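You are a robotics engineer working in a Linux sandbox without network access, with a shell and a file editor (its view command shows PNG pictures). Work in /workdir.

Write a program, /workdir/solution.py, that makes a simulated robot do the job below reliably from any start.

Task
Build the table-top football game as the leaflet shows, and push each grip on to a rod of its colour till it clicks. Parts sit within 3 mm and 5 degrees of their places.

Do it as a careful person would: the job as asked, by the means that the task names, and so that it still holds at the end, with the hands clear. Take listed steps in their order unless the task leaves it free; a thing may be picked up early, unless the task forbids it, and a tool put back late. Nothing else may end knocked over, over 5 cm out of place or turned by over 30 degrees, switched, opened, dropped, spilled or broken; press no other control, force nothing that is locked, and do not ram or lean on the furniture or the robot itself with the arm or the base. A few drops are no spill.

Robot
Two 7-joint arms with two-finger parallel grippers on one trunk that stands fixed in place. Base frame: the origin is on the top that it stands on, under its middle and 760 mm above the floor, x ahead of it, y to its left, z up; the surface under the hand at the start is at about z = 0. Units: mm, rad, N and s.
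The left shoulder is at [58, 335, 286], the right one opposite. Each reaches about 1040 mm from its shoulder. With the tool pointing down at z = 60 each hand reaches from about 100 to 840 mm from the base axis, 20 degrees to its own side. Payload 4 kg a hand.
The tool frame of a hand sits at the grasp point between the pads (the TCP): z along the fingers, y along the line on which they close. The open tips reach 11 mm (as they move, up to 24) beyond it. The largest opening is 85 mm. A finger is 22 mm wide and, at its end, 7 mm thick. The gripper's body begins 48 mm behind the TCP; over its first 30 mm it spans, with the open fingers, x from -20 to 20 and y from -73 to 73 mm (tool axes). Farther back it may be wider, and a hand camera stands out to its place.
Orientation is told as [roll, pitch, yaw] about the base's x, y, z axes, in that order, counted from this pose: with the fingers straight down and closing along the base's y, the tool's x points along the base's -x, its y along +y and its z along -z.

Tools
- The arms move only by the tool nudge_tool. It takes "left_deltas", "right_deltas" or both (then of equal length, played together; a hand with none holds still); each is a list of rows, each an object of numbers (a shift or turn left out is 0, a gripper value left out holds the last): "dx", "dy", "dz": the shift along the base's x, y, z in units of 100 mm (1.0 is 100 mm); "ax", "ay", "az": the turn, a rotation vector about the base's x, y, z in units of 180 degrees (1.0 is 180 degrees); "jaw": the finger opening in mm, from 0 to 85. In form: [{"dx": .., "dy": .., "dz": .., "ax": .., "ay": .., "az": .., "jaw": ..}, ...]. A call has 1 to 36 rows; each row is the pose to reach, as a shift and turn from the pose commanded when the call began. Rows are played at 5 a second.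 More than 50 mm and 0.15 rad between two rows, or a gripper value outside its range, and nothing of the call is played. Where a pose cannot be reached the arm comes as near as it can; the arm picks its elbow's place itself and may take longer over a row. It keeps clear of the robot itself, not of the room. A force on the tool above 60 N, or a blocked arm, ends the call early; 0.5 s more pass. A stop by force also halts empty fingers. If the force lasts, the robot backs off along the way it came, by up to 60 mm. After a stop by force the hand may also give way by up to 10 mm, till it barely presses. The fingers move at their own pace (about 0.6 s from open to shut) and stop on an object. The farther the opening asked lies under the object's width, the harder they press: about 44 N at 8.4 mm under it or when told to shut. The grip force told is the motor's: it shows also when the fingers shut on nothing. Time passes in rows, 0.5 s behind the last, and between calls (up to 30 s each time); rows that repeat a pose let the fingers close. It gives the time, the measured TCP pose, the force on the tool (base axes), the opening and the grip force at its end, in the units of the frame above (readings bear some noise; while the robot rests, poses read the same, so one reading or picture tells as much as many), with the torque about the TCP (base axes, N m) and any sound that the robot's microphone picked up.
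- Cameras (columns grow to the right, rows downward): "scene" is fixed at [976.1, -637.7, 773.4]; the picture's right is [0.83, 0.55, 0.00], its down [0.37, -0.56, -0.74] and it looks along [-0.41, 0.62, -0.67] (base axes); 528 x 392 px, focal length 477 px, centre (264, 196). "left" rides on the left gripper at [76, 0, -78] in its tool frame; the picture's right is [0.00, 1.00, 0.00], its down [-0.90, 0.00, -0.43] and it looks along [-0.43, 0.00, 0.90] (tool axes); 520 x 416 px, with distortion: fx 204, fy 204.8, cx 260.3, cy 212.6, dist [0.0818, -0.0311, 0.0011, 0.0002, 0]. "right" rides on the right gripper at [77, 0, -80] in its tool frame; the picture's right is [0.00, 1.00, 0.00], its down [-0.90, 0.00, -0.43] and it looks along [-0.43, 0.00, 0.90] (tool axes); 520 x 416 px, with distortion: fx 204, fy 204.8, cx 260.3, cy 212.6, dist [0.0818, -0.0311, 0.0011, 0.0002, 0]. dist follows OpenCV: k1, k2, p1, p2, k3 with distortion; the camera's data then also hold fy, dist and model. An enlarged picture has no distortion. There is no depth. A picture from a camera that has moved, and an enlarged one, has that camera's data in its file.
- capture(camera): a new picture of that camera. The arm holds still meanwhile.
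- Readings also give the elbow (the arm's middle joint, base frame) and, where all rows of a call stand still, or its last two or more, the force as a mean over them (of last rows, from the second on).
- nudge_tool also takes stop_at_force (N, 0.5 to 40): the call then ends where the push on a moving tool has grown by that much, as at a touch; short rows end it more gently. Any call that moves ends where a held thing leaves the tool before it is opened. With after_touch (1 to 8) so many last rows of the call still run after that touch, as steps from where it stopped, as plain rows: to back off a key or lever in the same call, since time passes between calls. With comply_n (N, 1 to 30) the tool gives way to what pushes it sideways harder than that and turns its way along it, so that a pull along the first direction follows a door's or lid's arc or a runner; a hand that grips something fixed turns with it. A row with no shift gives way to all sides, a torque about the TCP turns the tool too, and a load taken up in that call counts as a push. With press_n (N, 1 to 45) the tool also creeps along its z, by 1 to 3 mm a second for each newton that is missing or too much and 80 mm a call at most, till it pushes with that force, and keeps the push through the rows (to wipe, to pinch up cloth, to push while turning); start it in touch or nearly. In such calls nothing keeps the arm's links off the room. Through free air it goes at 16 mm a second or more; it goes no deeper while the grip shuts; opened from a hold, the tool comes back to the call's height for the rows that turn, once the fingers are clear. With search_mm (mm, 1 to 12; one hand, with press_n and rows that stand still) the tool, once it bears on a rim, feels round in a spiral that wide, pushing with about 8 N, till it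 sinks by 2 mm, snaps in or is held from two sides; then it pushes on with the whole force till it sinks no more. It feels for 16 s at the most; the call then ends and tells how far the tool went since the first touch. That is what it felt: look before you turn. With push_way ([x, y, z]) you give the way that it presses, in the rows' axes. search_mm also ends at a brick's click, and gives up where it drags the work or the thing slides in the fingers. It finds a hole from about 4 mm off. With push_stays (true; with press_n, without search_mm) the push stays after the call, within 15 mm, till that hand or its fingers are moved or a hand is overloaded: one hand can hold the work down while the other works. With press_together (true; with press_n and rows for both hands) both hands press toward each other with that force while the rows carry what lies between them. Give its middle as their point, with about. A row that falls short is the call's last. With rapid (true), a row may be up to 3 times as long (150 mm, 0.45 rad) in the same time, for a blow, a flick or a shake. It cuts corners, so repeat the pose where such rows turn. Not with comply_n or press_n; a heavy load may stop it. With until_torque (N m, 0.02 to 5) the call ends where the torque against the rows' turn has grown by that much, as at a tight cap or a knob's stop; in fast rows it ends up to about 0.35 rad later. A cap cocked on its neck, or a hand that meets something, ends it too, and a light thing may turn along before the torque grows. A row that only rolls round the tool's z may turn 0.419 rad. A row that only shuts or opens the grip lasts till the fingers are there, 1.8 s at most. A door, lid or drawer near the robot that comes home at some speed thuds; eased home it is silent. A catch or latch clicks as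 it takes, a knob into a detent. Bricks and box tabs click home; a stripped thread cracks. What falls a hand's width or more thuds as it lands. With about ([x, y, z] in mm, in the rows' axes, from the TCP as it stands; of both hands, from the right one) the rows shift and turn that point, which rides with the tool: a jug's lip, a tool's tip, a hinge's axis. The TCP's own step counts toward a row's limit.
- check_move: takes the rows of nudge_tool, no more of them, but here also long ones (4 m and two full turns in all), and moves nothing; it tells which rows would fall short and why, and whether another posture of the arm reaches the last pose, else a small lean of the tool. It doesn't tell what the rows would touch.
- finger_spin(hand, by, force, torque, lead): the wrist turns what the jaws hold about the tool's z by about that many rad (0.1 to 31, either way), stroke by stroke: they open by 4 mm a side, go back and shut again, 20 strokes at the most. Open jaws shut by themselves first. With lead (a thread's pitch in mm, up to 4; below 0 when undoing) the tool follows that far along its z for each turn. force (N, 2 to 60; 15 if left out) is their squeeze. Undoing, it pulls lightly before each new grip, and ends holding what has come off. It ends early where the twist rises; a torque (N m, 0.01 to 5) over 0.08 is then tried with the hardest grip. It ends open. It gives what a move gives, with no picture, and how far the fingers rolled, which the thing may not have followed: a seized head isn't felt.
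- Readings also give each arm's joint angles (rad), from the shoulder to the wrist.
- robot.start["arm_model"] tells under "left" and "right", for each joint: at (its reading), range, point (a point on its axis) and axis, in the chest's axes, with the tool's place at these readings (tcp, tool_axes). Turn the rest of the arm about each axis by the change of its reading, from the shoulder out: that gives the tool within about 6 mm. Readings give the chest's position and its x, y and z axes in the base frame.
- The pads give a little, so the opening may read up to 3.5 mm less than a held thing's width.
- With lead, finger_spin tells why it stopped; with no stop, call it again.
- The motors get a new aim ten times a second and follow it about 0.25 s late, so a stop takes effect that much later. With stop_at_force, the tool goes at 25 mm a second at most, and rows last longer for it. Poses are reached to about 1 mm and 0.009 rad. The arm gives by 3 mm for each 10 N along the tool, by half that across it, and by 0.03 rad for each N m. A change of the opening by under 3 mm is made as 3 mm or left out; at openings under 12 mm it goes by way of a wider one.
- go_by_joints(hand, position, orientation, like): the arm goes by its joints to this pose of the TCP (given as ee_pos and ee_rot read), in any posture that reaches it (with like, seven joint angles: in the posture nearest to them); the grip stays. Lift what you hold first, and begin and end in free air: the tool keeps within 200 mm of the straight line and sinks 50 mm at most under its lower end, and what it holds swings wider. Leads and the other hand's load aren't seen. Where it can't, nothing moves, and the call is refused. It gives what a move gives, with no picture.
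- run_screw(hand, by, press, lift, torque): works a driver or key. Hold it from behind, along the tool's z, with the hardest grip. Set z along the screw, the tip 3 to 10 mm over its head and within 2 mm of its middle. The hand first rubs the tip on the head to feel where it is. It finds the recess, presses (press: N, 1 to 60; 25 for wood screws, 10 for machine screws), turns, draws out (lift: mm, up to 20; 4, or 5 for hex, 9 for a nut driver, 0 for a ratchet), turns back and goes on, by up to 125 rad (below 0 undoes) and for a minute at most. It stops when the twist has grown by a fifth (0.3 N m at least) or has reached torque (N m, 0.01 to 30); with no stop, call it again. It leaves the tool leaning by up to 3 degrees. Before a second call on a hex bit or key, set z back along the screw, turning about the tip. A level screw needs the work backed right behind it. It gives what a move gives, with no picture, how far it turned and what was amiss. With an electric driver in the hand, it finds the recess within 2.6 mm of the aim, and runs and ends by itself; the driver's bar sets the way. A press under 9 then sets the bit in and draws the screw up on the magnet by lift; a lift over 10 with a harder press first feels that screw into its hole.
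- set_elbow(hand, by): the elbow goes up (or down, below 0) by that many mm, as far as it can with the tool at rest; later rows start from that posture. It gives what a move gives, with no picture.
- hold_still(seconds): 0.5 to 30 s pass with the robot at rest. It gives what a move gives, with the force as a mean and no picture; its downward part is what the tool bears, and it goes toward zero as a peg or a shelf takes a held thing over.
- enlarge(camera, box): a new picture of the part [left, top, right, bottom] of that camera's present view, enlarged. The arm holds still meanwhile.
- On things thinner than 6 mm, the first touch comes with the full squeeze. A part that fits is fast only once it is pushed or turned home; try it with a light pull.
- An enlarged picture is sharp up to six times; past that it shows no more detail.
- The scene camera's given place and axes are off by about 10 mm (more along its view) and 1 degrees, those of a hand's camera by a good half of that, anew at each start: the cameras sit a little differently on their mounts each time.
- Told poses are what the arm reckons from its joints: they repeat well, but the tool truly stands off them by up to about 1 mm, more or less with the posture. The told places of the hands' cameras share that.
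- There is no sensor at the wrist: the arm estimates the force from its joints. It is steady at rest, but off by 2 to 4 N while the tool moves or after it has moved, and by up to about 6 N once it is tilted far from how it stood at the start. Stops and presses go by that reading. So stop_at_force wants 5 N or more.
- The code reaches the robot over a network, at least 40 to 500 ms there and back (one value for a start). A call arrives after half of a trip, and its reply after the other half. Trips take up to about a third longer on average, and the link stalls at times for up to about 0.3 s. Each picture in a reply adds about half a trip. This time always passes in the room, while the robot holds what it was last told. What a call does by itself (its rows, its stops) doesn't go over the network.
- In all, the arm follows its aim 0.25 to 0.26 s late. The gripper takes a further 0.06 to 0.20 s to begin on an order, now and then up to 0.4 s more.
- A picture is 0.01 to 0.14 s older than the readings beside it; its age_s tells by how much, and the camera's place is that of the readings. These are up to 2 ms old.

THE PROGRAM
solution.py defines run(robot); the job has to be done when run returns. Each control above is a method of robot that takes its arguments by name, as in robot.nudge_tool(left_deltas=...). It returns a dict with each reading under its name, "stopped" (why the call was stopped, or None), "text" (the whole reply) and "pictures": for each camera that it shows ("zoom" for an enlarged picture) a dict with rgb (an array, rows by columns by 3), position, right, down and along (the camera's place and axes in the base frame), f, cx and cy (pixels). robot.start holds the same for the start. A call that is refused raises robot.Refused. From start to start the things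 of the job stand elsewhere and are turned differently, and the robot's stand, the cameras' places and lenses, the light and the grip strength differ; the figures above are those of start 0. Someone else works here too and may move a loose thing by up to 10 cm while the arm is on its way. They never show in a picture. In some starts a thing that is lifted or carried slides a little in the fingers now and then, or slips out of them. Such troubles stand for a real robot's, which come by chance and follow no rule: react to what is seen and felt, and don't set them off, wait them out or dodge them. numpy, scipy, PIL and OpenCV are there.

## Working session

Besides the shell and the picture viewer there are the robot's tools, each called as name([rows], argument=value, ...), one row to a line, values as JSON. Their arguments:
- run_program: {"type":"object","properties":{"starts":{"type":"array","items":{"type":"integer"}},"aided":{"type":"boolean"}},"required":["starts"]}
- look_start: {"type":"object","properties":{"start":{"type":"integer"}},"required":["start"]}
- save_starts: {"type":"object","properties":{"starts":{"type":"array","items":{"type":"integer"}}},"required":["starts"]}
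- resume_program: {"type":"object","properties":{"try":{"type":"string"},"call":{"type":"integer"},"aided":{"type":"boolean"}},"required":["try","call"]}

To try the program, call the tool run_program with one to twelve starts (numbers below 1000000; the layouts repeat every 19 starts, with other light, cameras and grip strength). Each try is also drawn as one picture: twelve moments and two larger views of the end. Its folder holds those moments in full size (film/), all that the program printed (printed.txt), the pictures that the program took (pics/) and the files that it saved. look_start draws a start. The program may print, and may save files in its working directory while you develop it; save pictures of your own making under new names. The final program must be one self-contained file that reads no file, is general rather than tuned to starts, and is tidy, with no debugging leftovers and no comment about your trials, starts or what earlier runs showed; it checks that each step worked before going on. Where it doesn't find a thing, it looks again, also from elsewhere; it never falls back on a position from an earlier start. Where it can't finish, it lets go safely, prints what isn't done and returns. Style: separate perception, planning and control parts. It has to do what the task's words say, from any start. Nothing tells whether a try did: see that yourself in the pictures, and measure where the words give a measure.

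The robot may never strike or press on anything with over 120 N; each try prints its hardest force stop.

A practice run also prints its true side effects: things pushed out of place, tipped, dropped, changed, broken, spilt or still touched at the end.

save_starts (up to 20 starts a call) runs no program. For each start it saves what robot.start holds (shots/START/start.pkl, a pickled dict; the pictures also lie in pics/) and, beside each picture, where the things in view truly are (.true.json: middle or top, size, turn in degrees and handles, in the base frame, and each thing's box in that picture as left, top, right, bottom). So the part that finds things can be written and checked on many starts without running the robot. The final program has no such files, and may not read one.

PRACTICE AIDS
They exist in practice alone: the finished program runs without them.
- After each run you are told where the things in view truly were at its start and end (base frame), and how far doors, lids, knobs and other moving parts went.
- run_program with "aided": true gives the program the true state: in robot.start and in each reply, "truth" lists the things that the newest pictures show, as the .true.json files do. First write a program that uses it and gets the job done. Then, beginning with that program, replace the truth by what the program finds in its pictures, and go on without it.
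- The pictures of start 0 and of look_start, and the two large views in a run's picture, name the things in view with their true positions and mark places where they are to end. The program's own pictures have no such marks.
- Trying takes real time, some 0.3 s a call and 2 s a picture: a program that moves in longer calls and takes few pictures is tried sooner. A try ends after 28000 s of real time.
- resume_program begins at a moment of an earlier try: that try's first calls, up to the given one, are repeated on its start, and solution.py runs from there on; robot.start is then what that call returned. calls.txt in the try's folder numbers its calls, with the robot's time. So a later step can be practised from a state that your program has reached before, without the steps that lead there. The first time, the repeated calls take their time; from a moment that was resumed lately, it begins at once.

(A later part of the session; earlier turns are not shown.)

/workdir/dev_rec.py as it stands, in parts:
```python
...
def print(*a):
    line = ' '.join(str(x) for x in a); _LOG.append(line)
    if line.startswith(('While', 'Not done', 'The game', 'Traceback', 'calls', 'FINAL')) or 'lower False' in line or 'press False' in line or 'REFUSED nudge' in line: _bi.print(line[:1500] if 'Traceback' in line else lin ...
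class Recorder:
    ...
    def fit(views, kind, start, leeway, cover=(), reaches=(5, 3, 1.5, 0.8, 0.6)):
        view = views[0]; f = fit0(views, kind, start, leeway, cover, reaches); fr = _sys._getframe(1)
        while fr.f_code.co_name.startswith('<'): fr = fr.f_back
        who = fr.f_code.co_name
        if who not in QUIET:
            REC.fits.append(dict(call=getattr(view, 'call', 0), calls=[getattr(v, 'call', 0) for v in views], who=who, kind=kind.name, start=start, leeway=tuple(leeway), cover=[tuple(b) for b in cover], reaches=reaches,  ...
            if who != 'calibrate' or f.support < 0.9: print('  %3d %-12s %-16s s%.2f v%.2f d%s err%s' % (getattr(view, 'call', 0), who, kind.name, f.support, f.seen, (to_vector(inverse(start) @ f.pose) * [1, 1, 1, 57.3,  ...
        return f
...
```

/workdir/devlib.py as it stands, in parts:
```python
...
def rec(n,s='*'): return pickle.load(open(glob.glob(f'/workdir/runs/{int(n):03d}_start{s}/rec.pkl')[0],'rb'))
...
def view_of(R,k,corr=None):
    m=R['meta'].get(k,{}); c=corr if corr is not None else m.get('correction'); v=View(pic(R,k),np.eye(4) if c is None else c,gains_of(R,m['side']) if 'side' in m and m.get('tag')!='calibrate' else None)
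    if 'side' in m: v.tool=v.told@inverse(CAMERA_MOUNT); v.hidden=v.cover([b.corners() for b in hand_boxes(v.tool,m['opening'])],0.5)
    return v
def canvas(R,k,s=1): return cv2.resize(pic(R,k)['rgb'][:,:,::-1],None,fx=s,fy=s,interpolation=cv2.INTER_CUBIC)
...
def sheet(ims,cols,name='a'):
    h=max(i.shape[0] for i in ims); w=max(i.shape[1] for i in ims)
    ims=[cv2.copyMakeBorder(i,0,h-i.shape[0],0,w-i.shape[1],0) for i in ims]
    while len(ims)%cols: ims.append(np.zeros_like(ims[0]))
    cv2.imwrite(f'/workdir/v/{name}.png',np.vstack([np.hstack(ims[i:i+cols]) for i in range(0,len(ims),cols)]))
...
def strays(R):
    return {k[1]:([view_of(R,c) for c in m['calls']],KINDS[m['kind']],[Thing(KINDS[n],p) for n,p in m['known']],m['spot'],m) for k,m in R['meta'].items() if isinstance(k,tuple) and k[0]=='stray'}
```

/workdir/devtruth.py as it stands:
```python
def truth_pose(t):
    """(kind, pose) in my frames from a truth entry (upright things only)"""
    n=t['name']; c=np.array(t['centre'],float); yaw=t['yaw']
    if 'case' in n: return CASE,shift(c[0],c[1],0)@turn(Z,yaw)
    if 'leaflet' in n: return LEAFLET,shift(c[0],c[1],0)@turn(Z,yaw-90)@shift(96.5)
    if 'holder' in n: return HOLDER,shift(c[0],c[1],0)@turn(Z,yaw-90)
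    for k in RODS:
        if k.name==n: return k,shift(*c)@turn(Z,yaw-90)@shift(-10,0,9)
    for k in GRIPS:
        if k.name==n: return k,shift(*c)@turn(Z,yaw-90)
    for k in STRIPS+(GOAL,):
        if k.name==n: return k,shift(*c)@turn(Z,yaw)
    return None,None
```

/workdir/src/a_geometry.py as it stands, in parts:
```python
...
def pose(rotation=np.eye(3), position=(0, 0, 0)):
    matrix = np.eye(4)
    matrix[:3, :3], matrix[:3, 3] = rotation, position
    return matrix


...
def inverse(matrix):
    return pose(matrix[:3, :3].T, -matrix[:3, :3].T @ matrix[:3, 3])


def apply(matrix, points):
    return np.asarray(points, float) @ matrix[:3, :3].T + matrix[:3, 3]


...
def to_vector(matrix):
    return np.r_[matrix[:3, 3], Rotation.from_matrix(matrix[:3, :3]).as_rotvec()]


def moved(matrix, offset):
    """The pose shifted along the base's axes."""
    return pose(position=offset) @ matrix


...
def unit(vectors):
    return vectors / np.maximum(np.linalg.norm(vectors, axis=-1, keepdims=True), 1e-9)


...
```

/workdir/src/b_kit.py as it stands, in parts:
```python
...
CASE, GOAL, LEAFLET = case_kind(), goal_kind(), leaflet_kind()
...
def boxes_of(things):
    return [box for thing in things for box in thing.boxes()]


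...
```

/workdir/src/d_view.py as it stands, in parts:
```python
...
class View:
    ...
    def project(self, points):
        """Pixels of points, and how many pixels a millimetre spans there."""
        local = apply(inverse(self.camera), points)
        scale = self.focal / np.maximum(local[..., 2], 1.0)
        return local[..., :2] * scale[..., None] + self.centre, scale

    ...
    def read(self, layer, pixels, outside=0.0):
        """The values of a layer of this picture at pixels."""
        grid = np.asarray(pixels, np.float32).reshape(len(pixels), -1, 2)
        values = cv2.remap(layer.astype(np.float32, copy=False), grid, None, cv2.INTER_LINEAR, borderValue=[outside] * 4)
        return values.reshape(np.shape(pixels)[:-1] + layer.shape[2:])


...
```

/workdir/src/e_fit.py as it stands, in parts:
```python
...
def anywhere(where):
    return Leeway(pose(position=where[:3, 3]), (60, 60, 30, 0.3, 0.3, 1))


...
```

```bash
cd /workdir; cat src/k_builder.py; cat devlib.py; cat t_stray.py; cat ed.py; cat show.sh
```

```text
# ======================================================================================
# The job
# ======================================================================================

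class Builder:
    """Goes through the leaflet's steps, checks each, and tries again where one goes wrong."""

    TRIES = 7  # troubles in a row, with no step gained, after which it gives up
    ROD_LIMITS = (1.5, 3.0)  # how far a rod may be left off centre (mm), and its men off upright (degrees)

    def __init__(self, robot):
        link, self.table = Link(robot), Table()
        self.planner = Planner(robot.start, self.table)
        self.chooser, self.crew = Chooser(self.planner), Crew(link, self.planner)
        self.lookout = Lookout(self.crew)

    def steps(self):
        """The steps of the job: what each is called, and what does it."""
        def fitting(seats):
            return [(f"fitting the {seat.kind.name}", functools.partial(self.fit_part, seat)) for seat in seats]

        steps = [("gathering fallen parts", self.gather_strays), ("making room round the case", self.make_room)]
        steps += fitting(seat for seat in SEATS if seat.kind not in STRIPS) + [("checking the rods", self.check_rods)]
        steps += fitting(seat for seat in SEATS if seat.kind in STRIPS)
        steps += [(f"pushing a grip on to the {kind.name}", functools.partial(self.fit_grip, kind)) for kind in RODS]
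        return steps + [("centring the rods", self.centre_rods)]

    def build(self):
        """Does the job, and gives the names of the steps that are not done.

        After any trouble it surveys the table and goes through the steps again; those that still hold take no time."""
        steps, furthest, troubles = self.steps(), 0, 0
        while furthest < len(steps) and troubles < self.TRIES:
            name = "looking over the table"
            try:
                self.free_hands()
                self.lookout.survey()
                for done, (name, step) in enumerate(steps, 1):
                    step()
                    if done > furthest:
                        furthest, troubles = done, 0
            except Trouble as trouble:
                print(f"While {name}: {trouble}.")
                troubles += 1
        with contextlib.suppress(Trouble):
            self.free_hands()
            for hand in self.crew.hands.values():
                self.crew.park(hand)
        return [name for name, _ in steps[furthest:]]

    # ---- Taking and leaving ------------------------------------------------------------

    def take(self, choose):
        """Picks up the thing of the carry that a function chooses; gives the hand and the carry."""
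        for _ in range(4):
            carry = choose()
            hand, thing, grasp = self.crew.alone(carry.side), carry.thing, carry.grasp
            self.crew.travel(hand, self.planner.station(hand.side, thing.pose @ grasp.tool @ STAND_OFF))
            thing.sure = False
            if self.lookout.check_loose(hand, thing):
                self.grasp(hand, thing, grasp, 4 if thing.kind is GOAL else 10)
                hand.load = Load(thing, inverse(grasp.tool), grasp.width, thing.pose)
                hand.follow(self.planner.way_up(hand.side, hand.station(), hand.load), hand.SLOW)
                return hand, carry
        raise Trouble(f"the {thing.kind.name} keeps changing its place")

    def grasp(self, hand, thing, grasp, squeeze):
        """Brings the fingers round a thing and shuts them on it."""
        if hand.feel_to(thing.pose @ grasp.tool, jaw=grasp.opening):
            hand.set_fingers(grasp.width - squeeze)
            if abs(hand.read("width") - grasp.width + 0.3) < 1.3:
                return
        self.let_go(hand, grasp.opening)
        raise Trouble(f"the fingers did not get hold of the {thing.kind.name}")

    def let_go(self, hand, opening):
        """Opens the fingers, and backs off."""
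        hand.set_fingers(opening)
        hand.load = None
        self.back_off(hand)

    def back_off(self, hand):
        hand.follow([hand.tool @ STAND_OFF], (20, 5))
        hand.set_fingers(FULLY_OPEN)

    def above(self, hand, goal):
        """The tool's pose with the hand's load above a pose."""
        return moved(goal, (0, 0, hover_height(hand.load.thing.kind))) @ inverse(hand.load.held)

    def hover(self, hand, goal):
        """Brings a hand's load above a pose, and measures how it sits in the fingers."""
        self.crew.travel(hand, self.planner.station(hand.side, self.above(hand, goal)))
        self.lookout.check_load(hand)

    def lower(self, hand, goal, depth, waver=0):
        """Sets a hand's load down, feeling its way for the last stretch; tells whether it got there."""
        held = hand.load.held
        hand.follow([moved(goal, (0, 0, depth + 8)) @ inverse(held)], hand.SLOW)
        if depth == 0 or hand.load.thing.kind not in STRIPS or self.thread(hand, moved(goal, (0, 0, depth)), waver):
            hand.feel_to(moved(goal, (0, 0, -0.7 if depth else -1.7)) @ inverse(held), step=4)
            if (hand.sensed() @ held)[2, 3] < goal[2, 3] + 2.5:
                hand.load.thing.pose = goal
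                return True
        hand.follow([moved(hand.tool, (0, 0, (goal @ inverse(held) - hand.tool)[2, 3] + depth + 12))], hand.SLOW)
        return False

    def thread(self, hand, tips, waver):
        """Brings a strip a little way down over the tips of its pins, wavering by so much; tells whether both have entered."""
        heights = np.linspace(3, -7, 4 + 20 * (waver > 0))
        sways = 0.5 * waver * np.sin(np.outer(np.arange(len(heights))[::-1], (1.2, 0.9, 0.7)))
        places = [tips @ shift(along, across, height) @ turn(Z, 0.8 * spin) for height, (along, across, spin) in zip(heights, sways)]
        hand.play([place @ inverse(hand.load.held) for place in places], stop_at_force=12)
        ends = np.outer((-0.5, 0.5), X) * hand.load.thing.kind.size
        return apply(self.lookout.check_load(hand), ends)[:, 2].max() < tips[2, 3] - 3.5

    def put_down(self, hand, place):
        """Leaves a hand's load at a free place."""
        self.hover(hand, place)
        if not self.lower(hand, place, 0):
            raise Trouble(f"there is something under the {hand.load.thing.kind.name}")
        hand.load.thing.sure = True
        self.let_go(hand, hand.load.width + RELEASE)

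    def get_rid_of(self, hand):
        """Leaves a hand's load where it lay, or at another free place, or at the worst on what is under it."""
        thing, origin = hand.load.thing, hand.load.origin
        attitude = max(sum(RESTS[thing.kind], []), key=lambda attitude: attitude[2, :3] @ origin[2, :3])
        for place in itertools.chain([origin], (spot @ attitude for spot in itertools.islice(self.chooser.free_places(thing), 6))):
            with contextlib.suppress(Trouble):
                if hand.holds():
                    return self.put_down(hand, place)
        if hand.holds():
            hand.feel_to(moved(hand.tool, (0, 0, -hand.tool[2, 3])), force=6)
        self.let_go(hand, hand.opening() + RELEASE)

    def free_hand(self, hand):
        """Leaves a hand empty, open and high above the table."""
        if hand.holds():
            self.get_rid_of(hand)
        elif hand.opening() < FULLY_OPEN - 5:
            self.let_go(hand, hand.opening() + RELEASE)
        if self.table.case is None:
            hand.follow([moved(hand.tool, (0, 0, max(0, 370 - hand.tool[2, 3])))])
        else:
            self.crew.park(hand)

    def free_hands(self):
        """Frees both hands, the empty ones first; one that is shut in by the other gets a second turn."""
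        waiting = []
        for hand in sorted(self.crew.outermost_first(), key=Hand.holds):
            try:
                self.free_hand(hand)
            except Trouble:
                waiting.append(hand)
        for hand in waiting:
            self.free_hand(hand)

    def set_aside(self, hand, carry):
        """Ends a carry to a free place; a part that may tip over there is looked at afterwards."""
        self.put_down(hand, carry.goal)
        carry.thing.pose = face_up(carry.thing.kind, carry.goal)
        if carry.thing.is_astray() and not self.lookout.inspect(carry.thing):
            raise Trouble(f"the {carry.thing.kind.name} did not stay where it was put")

    def take_for(self, kind, goal, rod=None):
        """Picks up a part in such a way that it can be fitted, by way of another place if need be."""
        for _ in range(3):
            hand, carry = self.take(lambda: self.chooser.towards(self.table.loose(kind), goal, rod))
            if apart(carry.goal, goal)[0] < 1:
                return hand, carry
            self.set_aside(hand, carry)
        raise Trouble(f"no hand can bring the {kind.name} to its place")

    # ---- The steps ---------------------------------------------------------------------

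    def gather_strays(self):
        """Lays the parts that have fallen on the table, the right way up; a rod goes straight to its place in its turn."""
        for _ in range(6):
            strays = [thing for thing in self.table.things if thing.is_astray() and thing.kind not in RODS]
            if not strays:
                return
            self.set_aside(*self.take(lambda: self.chooser.righting(strays[0])))
        raise Trouble("a part cannot be got the right way up")

    def make_room(self):
        """Moves the parts that would be out of reach under the rods' ends."""
        for thing in [thing for kind in STRIPS + GRIPS for thing in self.table.loose(kind)]:
            carry = not self.chooser.stays_in_reach(thing) and self.chooser.relay([thing], self.chooser.stays_in_reach)
            if carry:
                before = thing.pose
                hand, carry = self.take(lambda: carry if thing.pose is before else self.chooser.towards([thing], carry.goal))
                self.put_down(hand, carry.goal)

    def fit_part(self, seat):
        """Sets a part into the case."""
        case = self.table.case
        part = self.table.fitted_at(seat.kind, case.pose @ seat.pose)
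        if part:
            return None if part.sure else self.lookout.confirm(part)
        hand, carry = self.take_for(seat.kind, case.pose @ seat.pose)
        local = inverse(case.pose) @ carry.goal
        for waver in (0, 1, 1.5, 2):
            self.lookout.check_case(hand, self.above(hand, case.pose @ local))
            self.hover(hand, case.pose @ local)
            if self.lower(hand, case.pose @ local, seat.depth, waver):
                carry.thing.base = case
                self.let_go(hand, carry.grasp.width + RELEASE)
                return self.lookout.confirm(carry.thing, [hand])
        raise Trouble(f"the {seat.kind.name} does not go down into its place")

    def check_rods(self):
        """Makes sure that no rod has been knocked out of its notches, before the rails shut them in."""
        if not self.table.fitted(RAIL):
            watcher = next(self.lookout.watchers(self.table.case.pose[:3, 3]))
            for kind in RODS:
                self.lookout.confirm(self.table.fitted(kind)[0], [watcher])

    def fit_grip(self, kind):
        """Pushes a grip on to a rod while the other hand holds the rod's short end."""
        rod = self.table.fitted(kind)[0]
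        if self.table.fitted_at(GRIP_OF[kind], rod.pose @ GRIP_ON_ROD):
            return
        pusher, carry = self.take_for(GRIP_OF[kind], rod.pose @ GRIP_ON_ROD, rod)
        holder, grip, local = self.crew.hands[opposite(pusher.side)], carry.thing, inverse(rod.pose) @ carry.goal

        def aim(back, up=0.0):
            return rod.pose @ shift(back, 0, up) @ local @ inverse(pusher.load.held)

        self.lookout.check_case(pusher, self.above(pusher, rod.pose @ shift(RUN_UP) @ local))
        self.lookout.check_rod(pusher, rod)
        self.hover(pusher, rod.pose @ shift(RUN_UP) @ local)
        pusher.follow([aim(RUN_UP)], pusher.SLOW)
        self.crew.travel(holder, self.planner.station(holder.side, rod.pose @ carry.brace.tool @ STAND_OFF))
        self.lookout.check_rod(holder, rod)
        self.grasp(holder, rod, carry.brace, 6)
        for up in (0, 0, 2, -2, 4, -4):
            self.lookout.check_rod(pusher, rod)
            self.lookout.check_load(pusher)
            pusher.follow([aim(GRIP_DEPTH + 4.5, up)], pusher.SLOW)
            if self.crew.press_home(pusher, holder, -rod.pose[:3, 0], GRIP_DEPTH - 2):
                break
            pusher.feel_to(aim(RUN_UP), force=20)
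        else:
            raise Trouble("the grip did not click")
        pusher.load, grip.pose, grip.base = None, rod.pose @ local, rod
        holder.set_fingers(carry.brace.opening)
        self.set_right(pusher, rod, self.lookout.check_rod(pusher, rod)[0], 0)
        for hand in self.crew.outermost_first():
            self.back_off(hand)

    def set_right(self, hand, rod, slide, roll):
        """With a hand on a rod's grip, undoes the rod's slide and roll, and opens the fingers."""
        hand.feel_to(rod.pose @ shift(-slide) @ turn(X, -roll) @ inverse(rod.pose) @ hand.tool)
        self.table.move(rod, rod.pose @ shift(-slide))
        hand.set_fingers(2 * GRIP_RADIUS + RELEASE)

    def centre_rods(self):
        """Inspects the rods, and corrects those that are off centre or whose men lean."""
        rods = [self.table.fitted(kind)[0] for kind in RODS]
        for _ in range(8):
            watcher = next(self.lookout.watchers(self.table.case.pose[:3, 3]))
            errors = {rod: self.lookout.check_rod(watcher, rod) for rod in rods}
            rod = max(rods, key=lambda rod: np.abs(np.divide(errors[rod], self.ROD_LIMITS)).max())
            if np.all(np.abs(errors[rod]) < self.ROD_LIMITS):
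                return
            grip = self.table.fitted_at(GRIP_OF[rod.kind], rod.pose @ GRIP_ON_ROD)
            side, grasp = self.chooser.hold_on(grip)
            hand = self.crew.alone(side)
            self.crew.travel(hand, self.planner.station(side, grip.pose @ grasp.tool @ STAND_OFF))
            self.lookout.check_rod(hand, rod)
            self.grasp(hand, grip, grasp, 4)
            self.set_right(hand, rod, errors[rod][0], np.clip(errors[rod][1], -30, 30))
            self.back_off(hand)
        raise Trouble("a rod does not stay centred and upright")


def run(robot):
    left_undone = Builder(robot).build()
    print("Not done: " + "; ".join(left_undone) + "." if left_undone else "The game is built.")
import glob,pickle,time,json,sys
for f in sorted(glob.glob('/workdir/src/[a-z]_*.py')): exec(compile(open(f).read(),f,'exec'))
exec(open('/workdir/devtruth.py').read())
np.set_printoptions(precision=2,suppress=True,linewidth=220)
def rec(n,s='*'): return pickle.load(open(glob.glob(f'/workdir/runs/{int(n):03d}_start{s}/rec.pkl')[0],'rb'))
def unpack(p): return {**p,'rgb':cv2.imdecode(np.frombuffer(p['rgb'],np.uint8),1)}
def pic(R,k): return unpack(next(iter(R['log'][k-1][2]['pictures'].values())))
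def gains_of(R,side):
    if ('g',side) not in R: R['g',side]=np.median([View(pic(R,k)).gains for k,m in R['meta'].items() if isinstance(k,int) and m['tag']=='calibrate' and m['side']==side],0)
    return R['g',side]
def view_of(R,k,corr=None):
    m=R['meta'].get(k,{}); c=corr if corr is not None else m.get('correction'); v=View(pic(R,k),np.eye(4) if c is None else c,gains_of(R,m['side']) if 'side' in m and m.get('tag')!='calibrate' else None)
    if 'side' in m: v.tool=v.told@inverse(CAMERA_MOUNT); v.hidden=v.cover([b.corners() for b in hand_boxes(v.tool,m['opening'])],0.5)
    return v
def canvas(R,k,s=1): return cv2.resize(pic(R,k)['rgb'][:,:,::-1],None,fx=s,fy=s,interpolation=cv2.INTER_CUBIC)
def dots(im,v,pts,col,s=1,r=0):
    for p in v.project(pts)[0]:
        if np.abs(p).max()<5000: cv2.circle(im,tuple(int(round(x)) for x in (p+0.5)*s-0.5),r,col,-1)
def sheet(ims,cols,name='a'):
    h=max(i.shape[0] for i in ims); w=max(i.shape[1] for i in ims)
    ims=[cv2.copyMakeBorder(i,0,h-i.shape[0],0,w-i.shape[1],0) for i in ims]
    while len(ims)%cols: ims.append(np.zeros_like(ims[0]))
    cv2.imwrite(f'/workdir/v/{name}.png',np.vstack([np.hstack(ims[i:i+cols]) for i in range(0,len(ims),cols)]))
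KINDS = {k.name: k for k in (CASE,STAND) + tuple(STOCK)}
def terr(kind, p, truth):
    c = [(t, truth_pose(t)[1]) for t in truth if truth_pose(t)[0] is kind]
    if not c: return '(?)'
    e, t = min(c, key=lambda t: np.linalg.norm(t[1][:3, 3] - p[:3, 3])); d = inverse(t) @ p; a = heading(d[:3, 0])
    if kind in STRIPS + (HOLDER,): a = (a + 90) % 180 - 90
    return '(%.1f %.1f %.1f|%.1f%s)' % (*d[:3, 3], a, '' if e['tilt'] in (0, 90) else ' tilt %s' % e['tilt'])
def stocks(R):
    for k,m in R['meta'].items():
        if isinstance(k,tuple) and k[0]=='stock':
            yield k[1],[view_of(R,c) for c in m['calls']],[Thing(KINDS[n],p,base=(None if n in ('leaflet','rod holder') or 'wanted' not in m and not b else 1)) for (n,p),b in zip(m['known'],m.get('based',[1]*99))],m.get('least',0.45),[t for c in m['calls'] for t in R['log'][c-1][2].get('truth',[])]
def refit(R,f,**k):
    a=dict(views=[view_of(R,c) for c in f.get('calls',[f['call']])],kind=KINDS[f['kind']],start=f['start'],leeway=Leeway(*f['leeway']),cover=[Box(*b) for b in f['cover']],reaches=f['reaches']); a.update(k); return fit(**a)
def overlay(R,call,kind,where,cover=(),s=1.5):
    v=view_of(R,call); im=canvas(R,call,s); G=outline_samples(v,kind,where)
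    if len(kind.marks): G.append((*line_samples(v,kind,where),'line'))
    for p,n,c in G:
        if len(p):
            o,q=measure_offsets(v,p,n,c,0.6); o[q==0]=np.nan; hid=(v.read(v.hidden,v.project(p)[0],1.0)>0.1)|blocked(v.eye,p,cover)
            dots(im,v,p[~hid&np.isfinite(o)],(0,255,0),s,1); dots(im,v,p[~hid&~np.isfinite(o)],(255,0,255),s,1); dots(im,v,p[hid],(128,128,128),s,0)
    cv2.putText(im,str(call),(5,20),0,0.7,(0,255,255),2); return im
def state(a):
    """a Builder (present code) in the state that replay.py saved"""
    import os,subprocess,types
    f='v/state_%s.pkl'%a.replace(':','_')
    if not os.path.exists(f): subprocess.run([sys.executable,'replay.py',a])
    S=pickle.load(open(f,'rb')); B=Builder(types.SimpleNamespace(start=S['start'])); T=B.table; B.crew.link.readings={**B.crew.link.readings,**S['readings']}
    T.things=[Thing(KINDS[n],p) for n,p,_ in S['things']]; T.outline=S['outline']; T.case=next((t for t in T.things if t.kind is CASE),None)
    for t,(_,_,b) in zip(T.things,S['things']): t.base=None if b is None else T.things[b]
    for s,h in S['hands'].items():
        H=B.crew.hands[s]; H.tool,H.correction=h['tool'],h['correction']; H.load=h['load'] and Load(T.things[h['load'][0]],*h['load'][1:])
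    return B
def why_route(P,side,start,goal,opening,load=None,other=None):
    g0=P.gaps
    def gaps(side,tools,postures,opening,ignore=(),load=None,other=None):
        r=g0(side,tools,postures,opening,ignore,load,other); print('  room',r.round().astype(int)[:60], 'other', P.gaps_to_other(side,np.asarray(tools),postures,other).min() if other else '', 'zmax',np.asarray(tools)[:,2,3].max().round()); return r
    P.gaps=gaps; r=P.route(side,start,goal,opening,load,other); del P.gaps; print('route',r is not None)
def strays(R):
    return {k[1]:([view_of(R,c) for c in m['calls']],KINDS[m['kind']],[Thing(KINDS[n],p) for n,p in m['known']],m['spot'],m) for k,m in R['meta'].items() if isinstance(k,tuple) and k[0]=='stray'}
exec(open('devlib.py').read())
import multiprocessing as mp
def job(a):
    n,s,k=a; R=rec(n,s); V,kind,known,spot,m=strays(R)[k]; t0=time.time(); f=find_stray(V,kind,known,spot)
    T=[t for c in m['calls'] for t in R['log'][c-1][2].get('truth',[]) if t['name']==kind.name]
    return '%s:%s:%d %s %s true %s %.0fs'%(n,s,k,kind.name,f and 's%.2f at %s up %s'%(f.support,f.pose[:3,3].round(),f.pose[2,:3]),sorted({(*t['centre'],t['tilt']) for t in T},key=lambda c:np.linalg.norm(c[:3]-spot))[:1],time.time()-t0), f and [overlay(R,c,kind,f.pose,boxes_of(known),s=0.8) for c in m['calls'][:6]]
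if __name__=='__main__':
    J=[(n,s,int(k)) for a in sys.argv[1:] for n,s,ks in [a.split(':')] for k in ks.split(',')]
    with mp.Pool(2) as P: A=P.map(job,J,1)
    for l,_ in A: print(l)
    sheet(A[0][1],3)
def sub(p,a,b):
    p=p if '.' in p else __import__('glob').glob('/workdir/src/%s*.py'%p)[0]
    s=open(p).read(); assert s.count(a)==1,(p,s.count(a),a); open(p,'w').write(s.replace(a,b))
def cut(p,a,z,b):
    p=p if '.' in p else __import__('glob').glob('/workdir/src/%s*.py'%p)[0]
    s=open(p).read(); i=s.index(a); j=s.index(z,i) if z else len(s); open(p,'w').write(s[:i]+b+s[j:])
#!/bin/bash
# show.sh RUN START FROM TO : log lines between calls
awk -v a=$3 -v b=$4 '{n=-1; if (match($0,/^ +\[?[0-9]+[] ]/)) {s=substr($0,RSTART,RLENGTH); gsub(/[^0-9]/,"",s); n=s+0; cur=n} if (cur>=a && cur<=b) print}' runs/$(printf %03d $1)_start$2/log.txt | grep -v "^  stock\|stops so far: [0-9]*$" | sed 's/  */ /g' | cut -c1-${5:-170}
```

```bash
cd /workdir; export OMP_NUM_THREADS=1; time python3 t_stray.py 24:18:403,594 24:0:586,662
```

```text
24:18:403 goal s0.38 at [543. 111.  31.] up [ 0.  0. -1.] true [(543.0, 111.0, 33.0, 180)] 14s
24:18:594 goal s0.38 at [543. 111.  32.] up [ 0. -0. -1.] true [(543.0, 111.0, 33.0, 180)] 19s
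24:0:586 goal s0.45 at [580.  17.  30.] up [ 0.    0.01 -1.  ] true [(578.0, 17.0, 33.0, 180)] 10s
24:0:662 goal s0.41 at [580.  17.  30.] up [ 0.  0. -1.] true [(578.0, 17.0, 33.0, 180)] 7s
real	0m33.972s
user	1m0.853s
sys	0m1.798s
```

View /workdir/v/a.png

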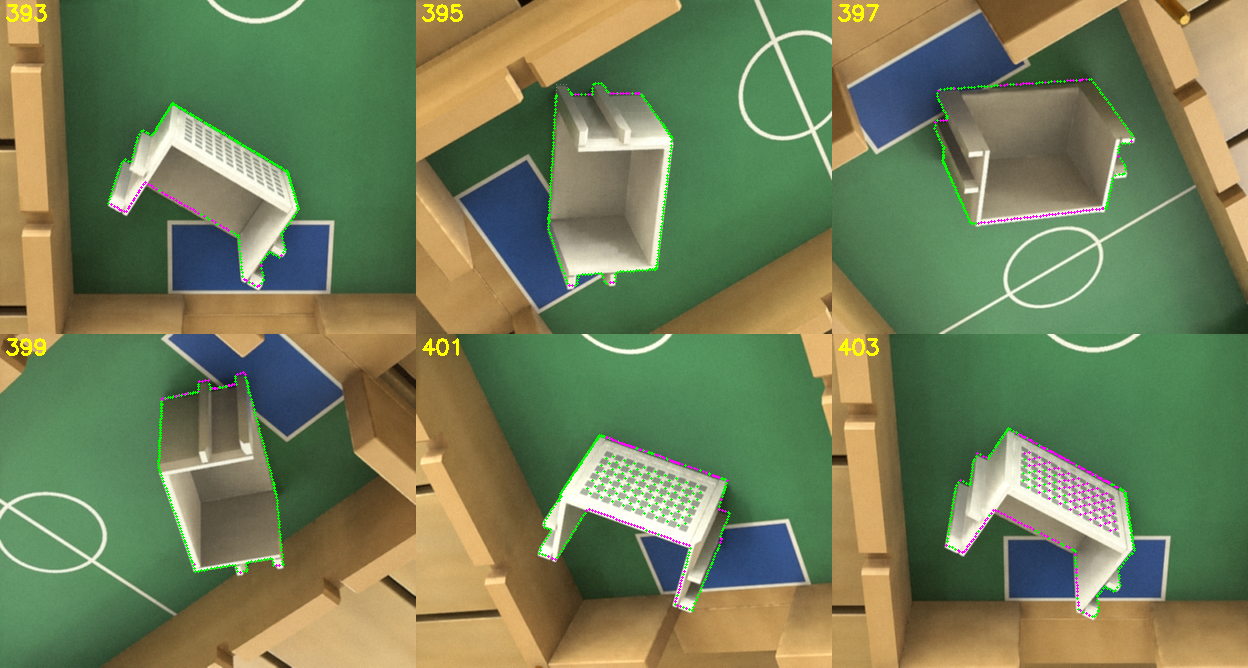

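```bash
cd /workdir; export OMP_NUM_THREADS=1; cat > /tmp/g1.py <<'E'
exec(open('devlib.py').read())
R=rec(24,18); V,kind,known,spot,m=strays(R)[403]
p=m['pose']; print(p)
cover=boxes_of(known)
f=fit(V,kind,p,anywhere(p),cover,(3,1.5,0.8,0.6)); print(f.support,f.pose)
# per view support
for v,c in zip(V,m['calls']):
    g=fit([v],kind,f.pose,anywhere(f.pose),cover,(1.5,0.8,0.6)); print(c,'%.2f'%g.support,(to_vector(inverse(f.pose)@g.pose)*[1,1,1,57,57,57]).round(1), v.project(p[:3,3])[1])
ims=[]
for c in m['calls'][:6]:
    v=view_of(R,c); s=3; im=canvas(R,c,s)
    for solid in kind.solids:
        P=apply(f.pose,solid.points); px=(v.project(P)[0]+0.5)*s-0.5
        for i in range(8):
            for j in (1,2,4):
                if not i&j: cv2.line(im,tuple(px[i].round().astype(int)),tuple(px[i|j].round().astype(int)),(0,0,255),1)
    mid=(v.project(f.pose[:3,3])[0]*s).astype(int); im=im[max(mid[1]-380,0):mid[1]+380,max(mid[0]-380,0):mid[0]+380]
    ims.append(im)
sheet(ims[:4],2)
E
python3 /tmp/g1.py
```

```text
[[ -0.52  -0.85  -0.   543.33]
 [ -0.85   0.52  -0.   111.22]
 [  0.     0.    -1.    30.97]
 [  0.     0.     0.     1.  ]]
0.37539030401845697 [[ -0.52  -0.85  -0.   543.32]
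 [ -0.85   0.52  -0.   111.22]
 [  0.     0.    -1.    30.97]
 [  0.     0.     0.     1.  ]]
393 0.75 [ 0.8 -0.6 -3.2 -1.9 -2.  -0.2] 3.250615898295823
395 0.77 [ 0.7  1.3  1.6  0.1 -1.4  0.2] 3.2828415330408447
397 0.71 [-0.5  0.3 -2.4  0.3  0.6  0.2] 3.2332320340936676
399 0.62 [-0.1  1.5 -2.  -1.  -0.5  0.5] 3.227618688322695
401 0.48 [ 0.5  0.1 -0.4 -0.   0.2  0.1] 3.1553582569559215
403 0.56 [ 0.7 -0.8 -2.6 -0.7 -1.6  0.1] 3.2473257377009466
```

View /workdir/v/a.png

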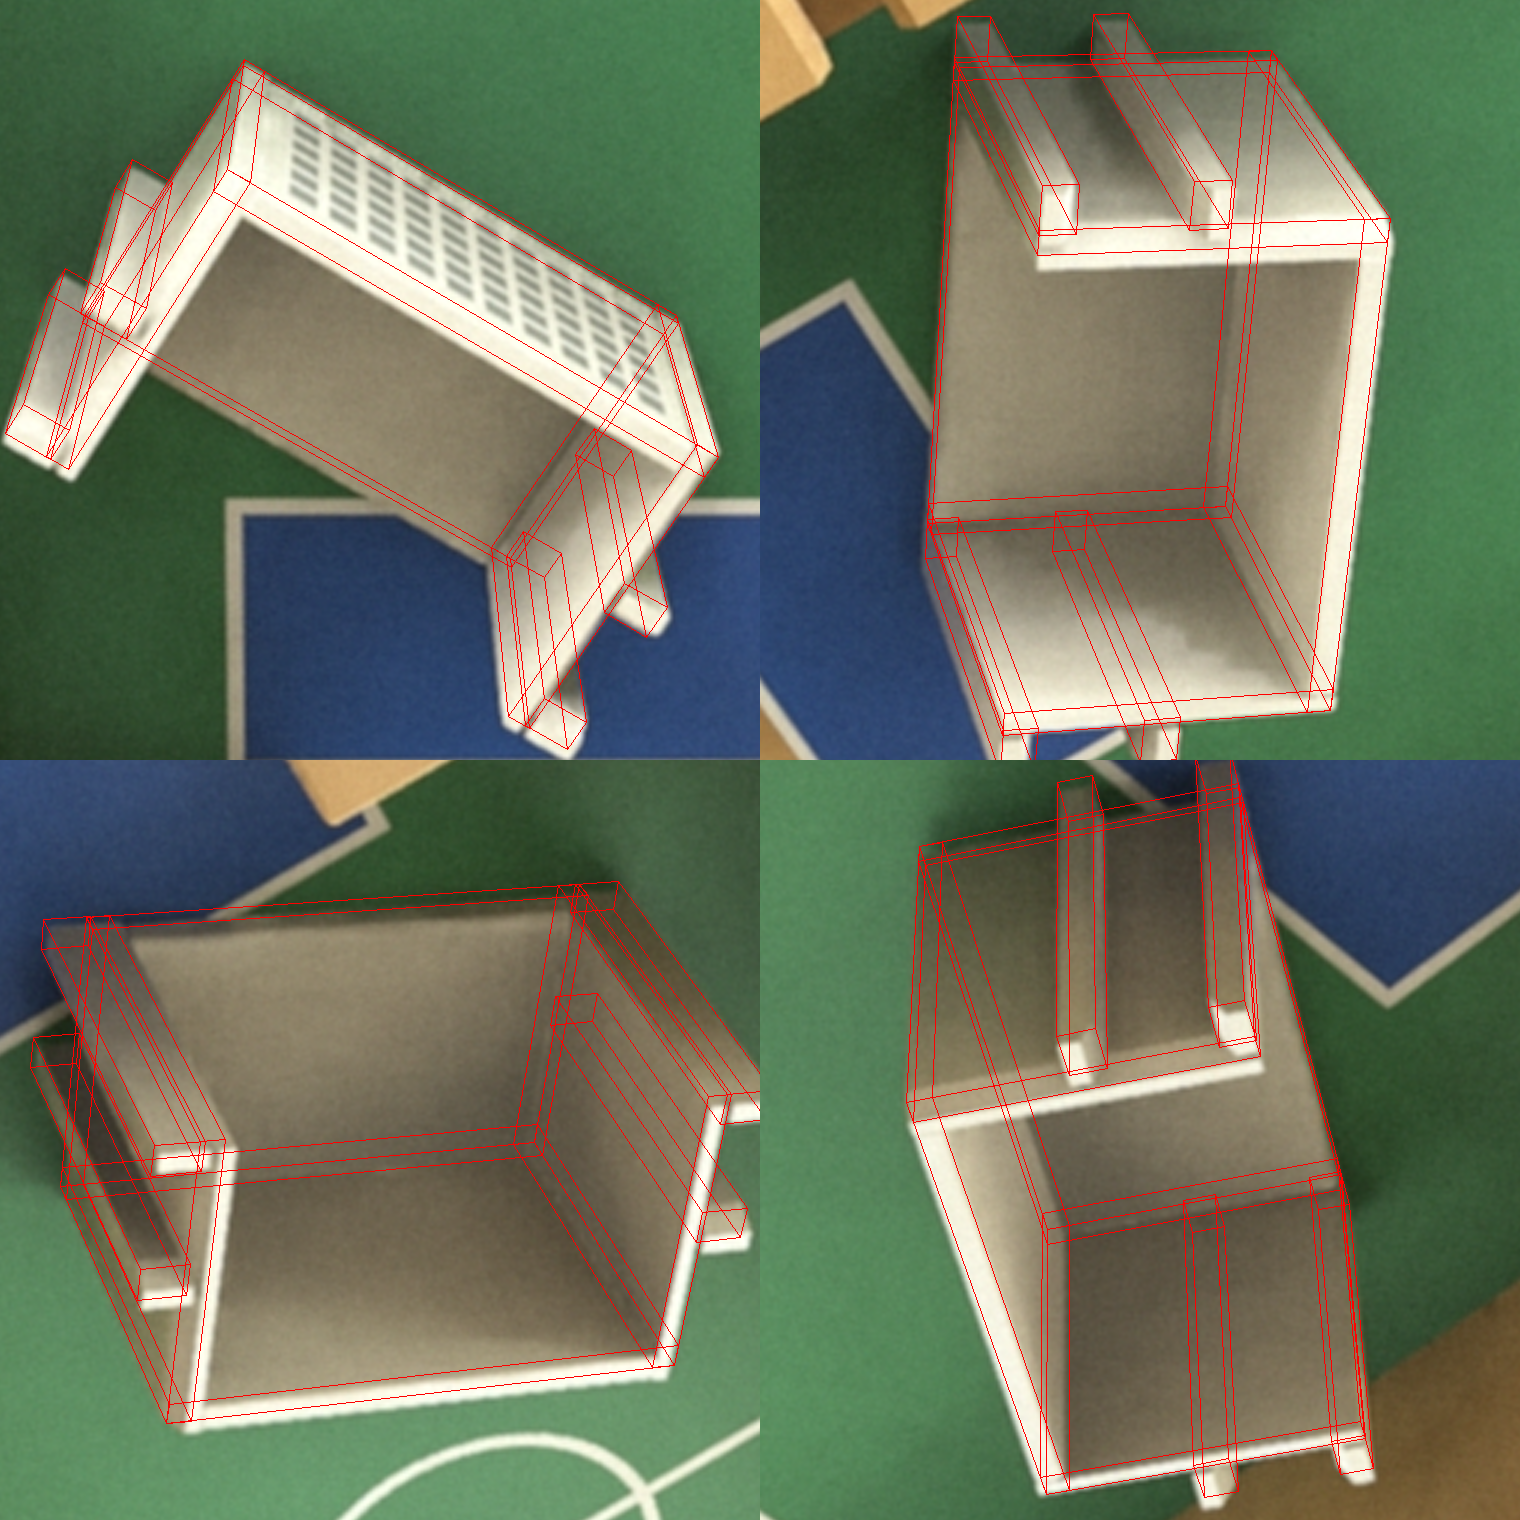

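```bash
cd /workdir; export OMP_NUM_THREADS=1; cat > /tmp/g2.py <<'E'
exec(open('devlib.py').read())
for n,s,k in ((24,18,403),(24,0,586)):
    R=rec(n,s); V,kind,known,spot,m=strays(R)[k]
    p=m['pose']; cover=boxes_of(known)
    for dz in (-3,0,2,3,5):
      for reaches in ((3,1.5,0.8,0.6),(1.5,0.8,0.6),(1,0.6)):
        g=moved(p,(0,0,dz)); f=fit(V,kind,g,anywhere(g),cover,reaches); print(dz,reaches,'%.2f'%f.support,f.pose[:3,3],f.pose[2,:3])
E
python3 /tmp/g2.py
```

```text
-3 (3, 1.5, 0.8, 0.6) 0.38 [543.31 111.22  30.98] [ 0.  0. -1.]
-3 (1.5, 0.8, 0.6) 0.36 [543.3  111.22  25.74] [ 0.01  0.   -1.  ]
-3 (1, 0.6) 0.30 [543.4  111.21  29.01] [-0.01  0.01 -1.  ]
0 (3, 1.5, 0.8, 0.6) 0.38 [543.32 111.22  30.97] [ 0.  0. -1.]
0 (1.5, 0.8, 0.6) 0.38 [543.31 111.22  30.97] [ 0.  0. -1.]
0 (1, 0.6) 0.38 [543.32 111.23  30.95] [ 0.  0. -1.]
2 (3, 1.5, 0.8, 0.6) 0.38 [543.32 111.22  30.97] [ 0.  0. -1.]
2 (1.5, 0.8, 0.6) 0.38 [543.32 111.24  30.94] [ 0.  0. -1.]
2 (1, 0.6) 0.48 [543.35 111.16  31.62] [-0.02 -0.   -1.  ]
3 (3, 1.5, 0.8, 0.6) 0.38 [543.32 111.22  30.98] [ 0.  0. -1.]
3 (1.5, 0.8, 0.6) 0.29 [543.36 111.27  35.95] [ 0.01  0.   -1.  ]
3 (1, 0.6) 0.62 [543.5  111.2   32.52] [-0.    0.01 -1.  ]
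5 (3, 1.5, 0.8, 0.6) 0.38 [543.32 111.22  30.97] [ 0.  0. -1.]
5 (1.5, 0.8, 0.6) 0.28 [543.35 111.26  35.99] [ 0.01  0.   -1.  ]
5 (1, 0.6) 0.28 [543.36 111.27  35.98] [ 0.01  0.   -1.  ]
-3 (3, 1.5, 0.8, 0.6) 0.28 [579.63  17.25  25.76] [-0.02 -0.   -1.  ]
-3 (1.5, 0.8, 0.6) 0.25 [577.65  16.55  27.5 ] [-0.    0.01 -1.  ]
-3 (1, 0.6) 0.24 [577.61  16.72  27.6 ] [ 0.  0. -1.]
0 (3, 1.5, 0.8, 0.6) 0.45 [579.41  17.23  30.63] [ 0.  0. -1.]
0 (1.5, 0.8, 0.6) 0.25 [577.77  16.79  30.84] [-0.   -0.01 -1.  ]
0 (1, 0.6) 0.27 [577.77  16.83  30.4 ] [-0. -0. -1.]
2 (3, 1.5, 0.8, 0.6) 0.45 [579.61  17.09  30.27] [-0.    0.01 -1.  ]
2 (1.5, 0.8, 0.6) 0.24 [577.71  16.53  32.42] [ 0. -0. -1.]
2 (1, 0.6) 0.25 [577.8   16.78  32.29] [ 0.  0. -1.]
3 (3, 1.5, 0.8, 0.6) 0.42 [579.56  17.16  30.39] [-0.  0. -1.]
3 (1.5, 0.8, 0.6) 0.22 [577.78  16.25  32.07] [-0.01 -0.   -1.  ]
3 (1, 0.6) 0.22 [577.81  16.35  32.35] [-0.01  0.01 -1.  ]
5 (3, 1.5, 0.8, 0.6) 0.42 [579.48  17.29  30.42] [ 0.  0. -1.]
5 (1.5, 0.8, 0.6) 0.25 [577.96  16.36  35.36] [-0. -0. -1.]
5 (1, 0.6) 0.24 [577.81  16.66  35.27] [ 0. -0. -1.]
```

```bash
cd /workdir; export OMP_NUM_THREADS=1; cat > /tmp/g3.py <<'E'
exec(open('devlib.py').read())
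import copy
ims=[]
for n,s in ((24,18),(24,0),(24,17)):
  R=rec(n,s)
  for k,(V,kind,known,spot,m) in strays(R).items():
    if kind is not GOAL or m['pose'] is None: continue
    K=copy.copy(GOAL); K.marks=K.marks[:0]; K.ways=K.ways[:0]
    p=m['pose']; cover=boxes_of(known)
    f=fit(V,K,p,anywhere(p),cover,(3,1.5,0.8,0.6)); print(s,k,'%.2f'%f.support,f.pose[:3,3],f.pose[2,:3],(to_vector(inverse(p)@f.pose)*[1,1,1,57,57,57]).round(1))
    if f.support<0.45: continue
    for v,c in zip(V,m['calls']):
        e=apply(inverse(f.pose),v.eye)
        if unit(e)[0]>0.45:
            y,z=np.meshgrid(np.arange(-30,30,0.125),np.arange(24,-24,-0.125)); P=np.dstack([0*y+16.9,y,z])
            im=v.read(v.image,v.project(apply(f.pose,P))[0]).clip(0,255).astype(np.uint8)[:,:,::-1].copy()
            for zz in -15.1+5.13*np.arange(6): cv2.line(im,(0,int((24-zz)*8)),(100,int((24-zz)*8)),(0,0,255),1)
            for zz in (-20.5,20.5): cv2.line(im,(0,int((24-zz)*8)),(480,int((24-zz)*8)),(255,0,0),1)
            cv2.putText(im,'%d %d %s'%(s,c,unit(e).round(1)),(5,20),0,0.6,(0,255,255),2); ims.append(im)
sheet(ims[:9],3)
E
python3 /tmp/g3.py
```

```text
18 118 0.64 [543.27 111.24  32.9 ] [ 0. -0. -1.] [-0.2  0.2 -1.1  0.2  0.1  0.1]
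18 131 0.07 [ 787.64 -134.27   55.47] [-0.84  0.53 -0.12] [ 0.4 -0.1  0.2  0.4 -0.1 -1.6]
18 144 0.71 [543.26 111.18  33.09] [ 0. -0. -1.] [-0.3  0.  -1.   0.   0.  -0.1]
18 225 0.10 [ 789.12 -140.23   31.79] [-0.05  0.92 -0.39] [-0.   0.6 -0.8 -2.   1.1  0.5]
18 238 0.70 [543.41 111.14  32.85] [-0.01  0.   -1.  ] [-0.1  0.  -1.6 -0.2 -0.5  0. ]
18 251 0.19 [729.76  99.26  98.59] [-0.47  0.88 -0.09] [-0.3  0.1  0.5 -0.8 -0.   0.1]
18 314 0.70 [543.28 111.13  32.85] [-0.  0. -1.] [-0.   0.1 -1.7 -0.1 -0.7  0.2]
18 327 0.17 [ 669.34 -342.78  106.85] [-0.37  0.18 -0.91] [ 0.7 -0.2  0.5  0.9 -2.1 -1. ]
18 340 0.18 [ 761.   -152.27   21.57] [-0.59  0.81 -0.01] [ 0.2 -0.   0.   0.1 -0.3 -0.6]
18 403 0.67 [543.28 111.27  32.65] [-0.  0. -1.] [-0.   0.1 -1.7 -0.  -0.4  0. ]
18 416 0.68 [543.26 111.19  32.99] [-0.  0. -1.] [-0.6  0.1 -1.  -0.1 -0.6 -0.1]
18 429 0.11 [770.22 -60.91  54.06] [-0.69 -0.63 -0.36] [-0.4 -0.8 -0.9  1.7 -1.2 -0.2]
18 479 0.09 [ 770.47 -127.22   33.88] [-0.34  0.93 -0.16] [ 0.6 -0.5  0.6  0.2 -0.7  0.5]
18 492 0.69 [543.28 111.15  33.18] [-0.  0. -1.] [-0.  -0.1 -1.7 -0.1 -0.5  0. ]
18 505 0.11 [ 772.83 -123.57   27.55] [ 0.05  0.9  -0.44] [-0.3 -0.1  0.3  0.8 -1.6  0. ]
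18 568 0.72 [543.34 111.16  32.99] [-0.  0. -1.] [-0.1 -0.1 -1.4 -0.  -0.4  0.1]
18 581 0.09 [ 765.41 -102.88   38.8 ] [-0.38 -0.38 -0.84] [-0.2  0.2 -0.7  0.2 -0.2 -0.1]
18 594 0.72 [543.3  111.04  33.09] [-0.  0. -1.] [-0.1 -0.2 -1.4 -0.2 -0.3 -0.2]
18 645 0.08 [800.13 -92.23  35.16] [-0.4   0.63 -0.67] [-0.7  0.7 -1.   1.2 -1.4 -2. ]
18 658 0.69 [543.45 111.18  32.9 ] [-0.  0. -1.] [-0.2 -0.1 -1.2 -0.2  0.1 -0.1]
18 671 0.11 [ 774.53 -141.03   34.36] [-0.47  0.75 -0.47] [ 0.1 -0.1  0.2  0.6 -0.1 -0. ]
0 136 0.66 [579.82  17.08  31.75] [-0.01 -0.   -1.  ] [-0.4  0.1 -1.   0.2 -0.5  0.1]
0 149 0.62 [579.92  17.05  31.72] [-0.01 -0.01 -1.  ] [-0.6  0.1 -1.3  0.8 -0.6  0.2]
0 162 0.13 [826.72 -92.59  62.14] [-0.65  0.46 -0.6 ] [-0.4  0.  -0.3  0.7 -0.4  0.1]
0 230 0.56 [579.9   17.32  31.64] [-0.01 -0.01 -1.  ] [-0.4  0.1 -1.4  0.6 -0.6 -0. ]
0 243 0.66 [578.81  17.75  32.19] [-0.01 -0.   -1.  ] [-0.5  0.3 -1.1  0.1 -0.8  0. ]
0 256 0.16 [ 523.19 -308.53  149.6 ] [-0.76  0.03 -0.65] [-0.3 -0.6 -1.5 -2.1 -1.1  0.7]
0 319 0.62 [580.04  17.21  31.68] [-0.01 -0.   -1.  ] [-0.7 -0.  -1.3  0.  -0.6 -0.1]
0 332 0.69 [580.05  17.28  31.61] [-0.01 -0.01 -1.  ] [-0.4  0.  -1.2  0.5 -0.5  0.1]
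0 345 0.11 [ 792.67 -124.94   25.8 ] [-0.44 -0.78 -0.45] [-0.3 -0.2  0.3 -1.8  0.7  0. ]
0 395 0.62 [579.97  17.27  31.92] [-0.01 -0.   -1.  ] [-0.5  0.1 -1.3  0.1 -0.4  0. ]
0 408 0.58 [579.99  17.46  31.71] [-0.01 -0.01 -1.  ] [-0.5  0.1 -1.2  0.9 -0.7  0.1]
0 421 0.13 [ 775.44 -110.48   33.34] [-0.12  0.97 -0.21] [ 0.3 -0.2 -0.1  0.1  0.9 -0.5]
0 497 0.64 [579.98  17.22  31.77] [-0.01 -0.   -1.  ] [-0.4 -0.  -1.2  0.1 -0.9  0. ]
0 510 0.62 [580.    17.33  31.84] [-0. -0. -1.] [-0.5  0.  -1.2  0.9 -0.5  0.3]
0 573 0.65 [580.04  17.19  31.91] [-0.  0. -1.] [-0.4 -0.1 -1.2  0.  -0.3  0. ]
0 586 0.65 [579.94  17.27  31.6 ] [-0.01 -0.   -1.  ] [-2.2  0.5 -1.1  0.2 -0.6  4.3]
0 599 0.13 [ 504.16 -327.93  135.65] [-0.34 -0.01 -0.94] [-0.  -0.3  0.  -3.2 -0.1  0.1]
0 662 0.59 [580.04  17.18  31.62] [-0.02  0.   -1.  ] [-0.3 -0.  -1.4  0.  -1.2  0.1]
0 675 0.58 [580.13  17.34  31.71] [-0.01 -0.01 -1.  ] [-0.7  0.3 -1.4  0.6 -0.7  0.1]
17 136 0.71 [430.06 392.21  17.28] [-1.    0.01 -0.01] [-0.  -0.  -0.1 -0.   0.2  0.4]
```

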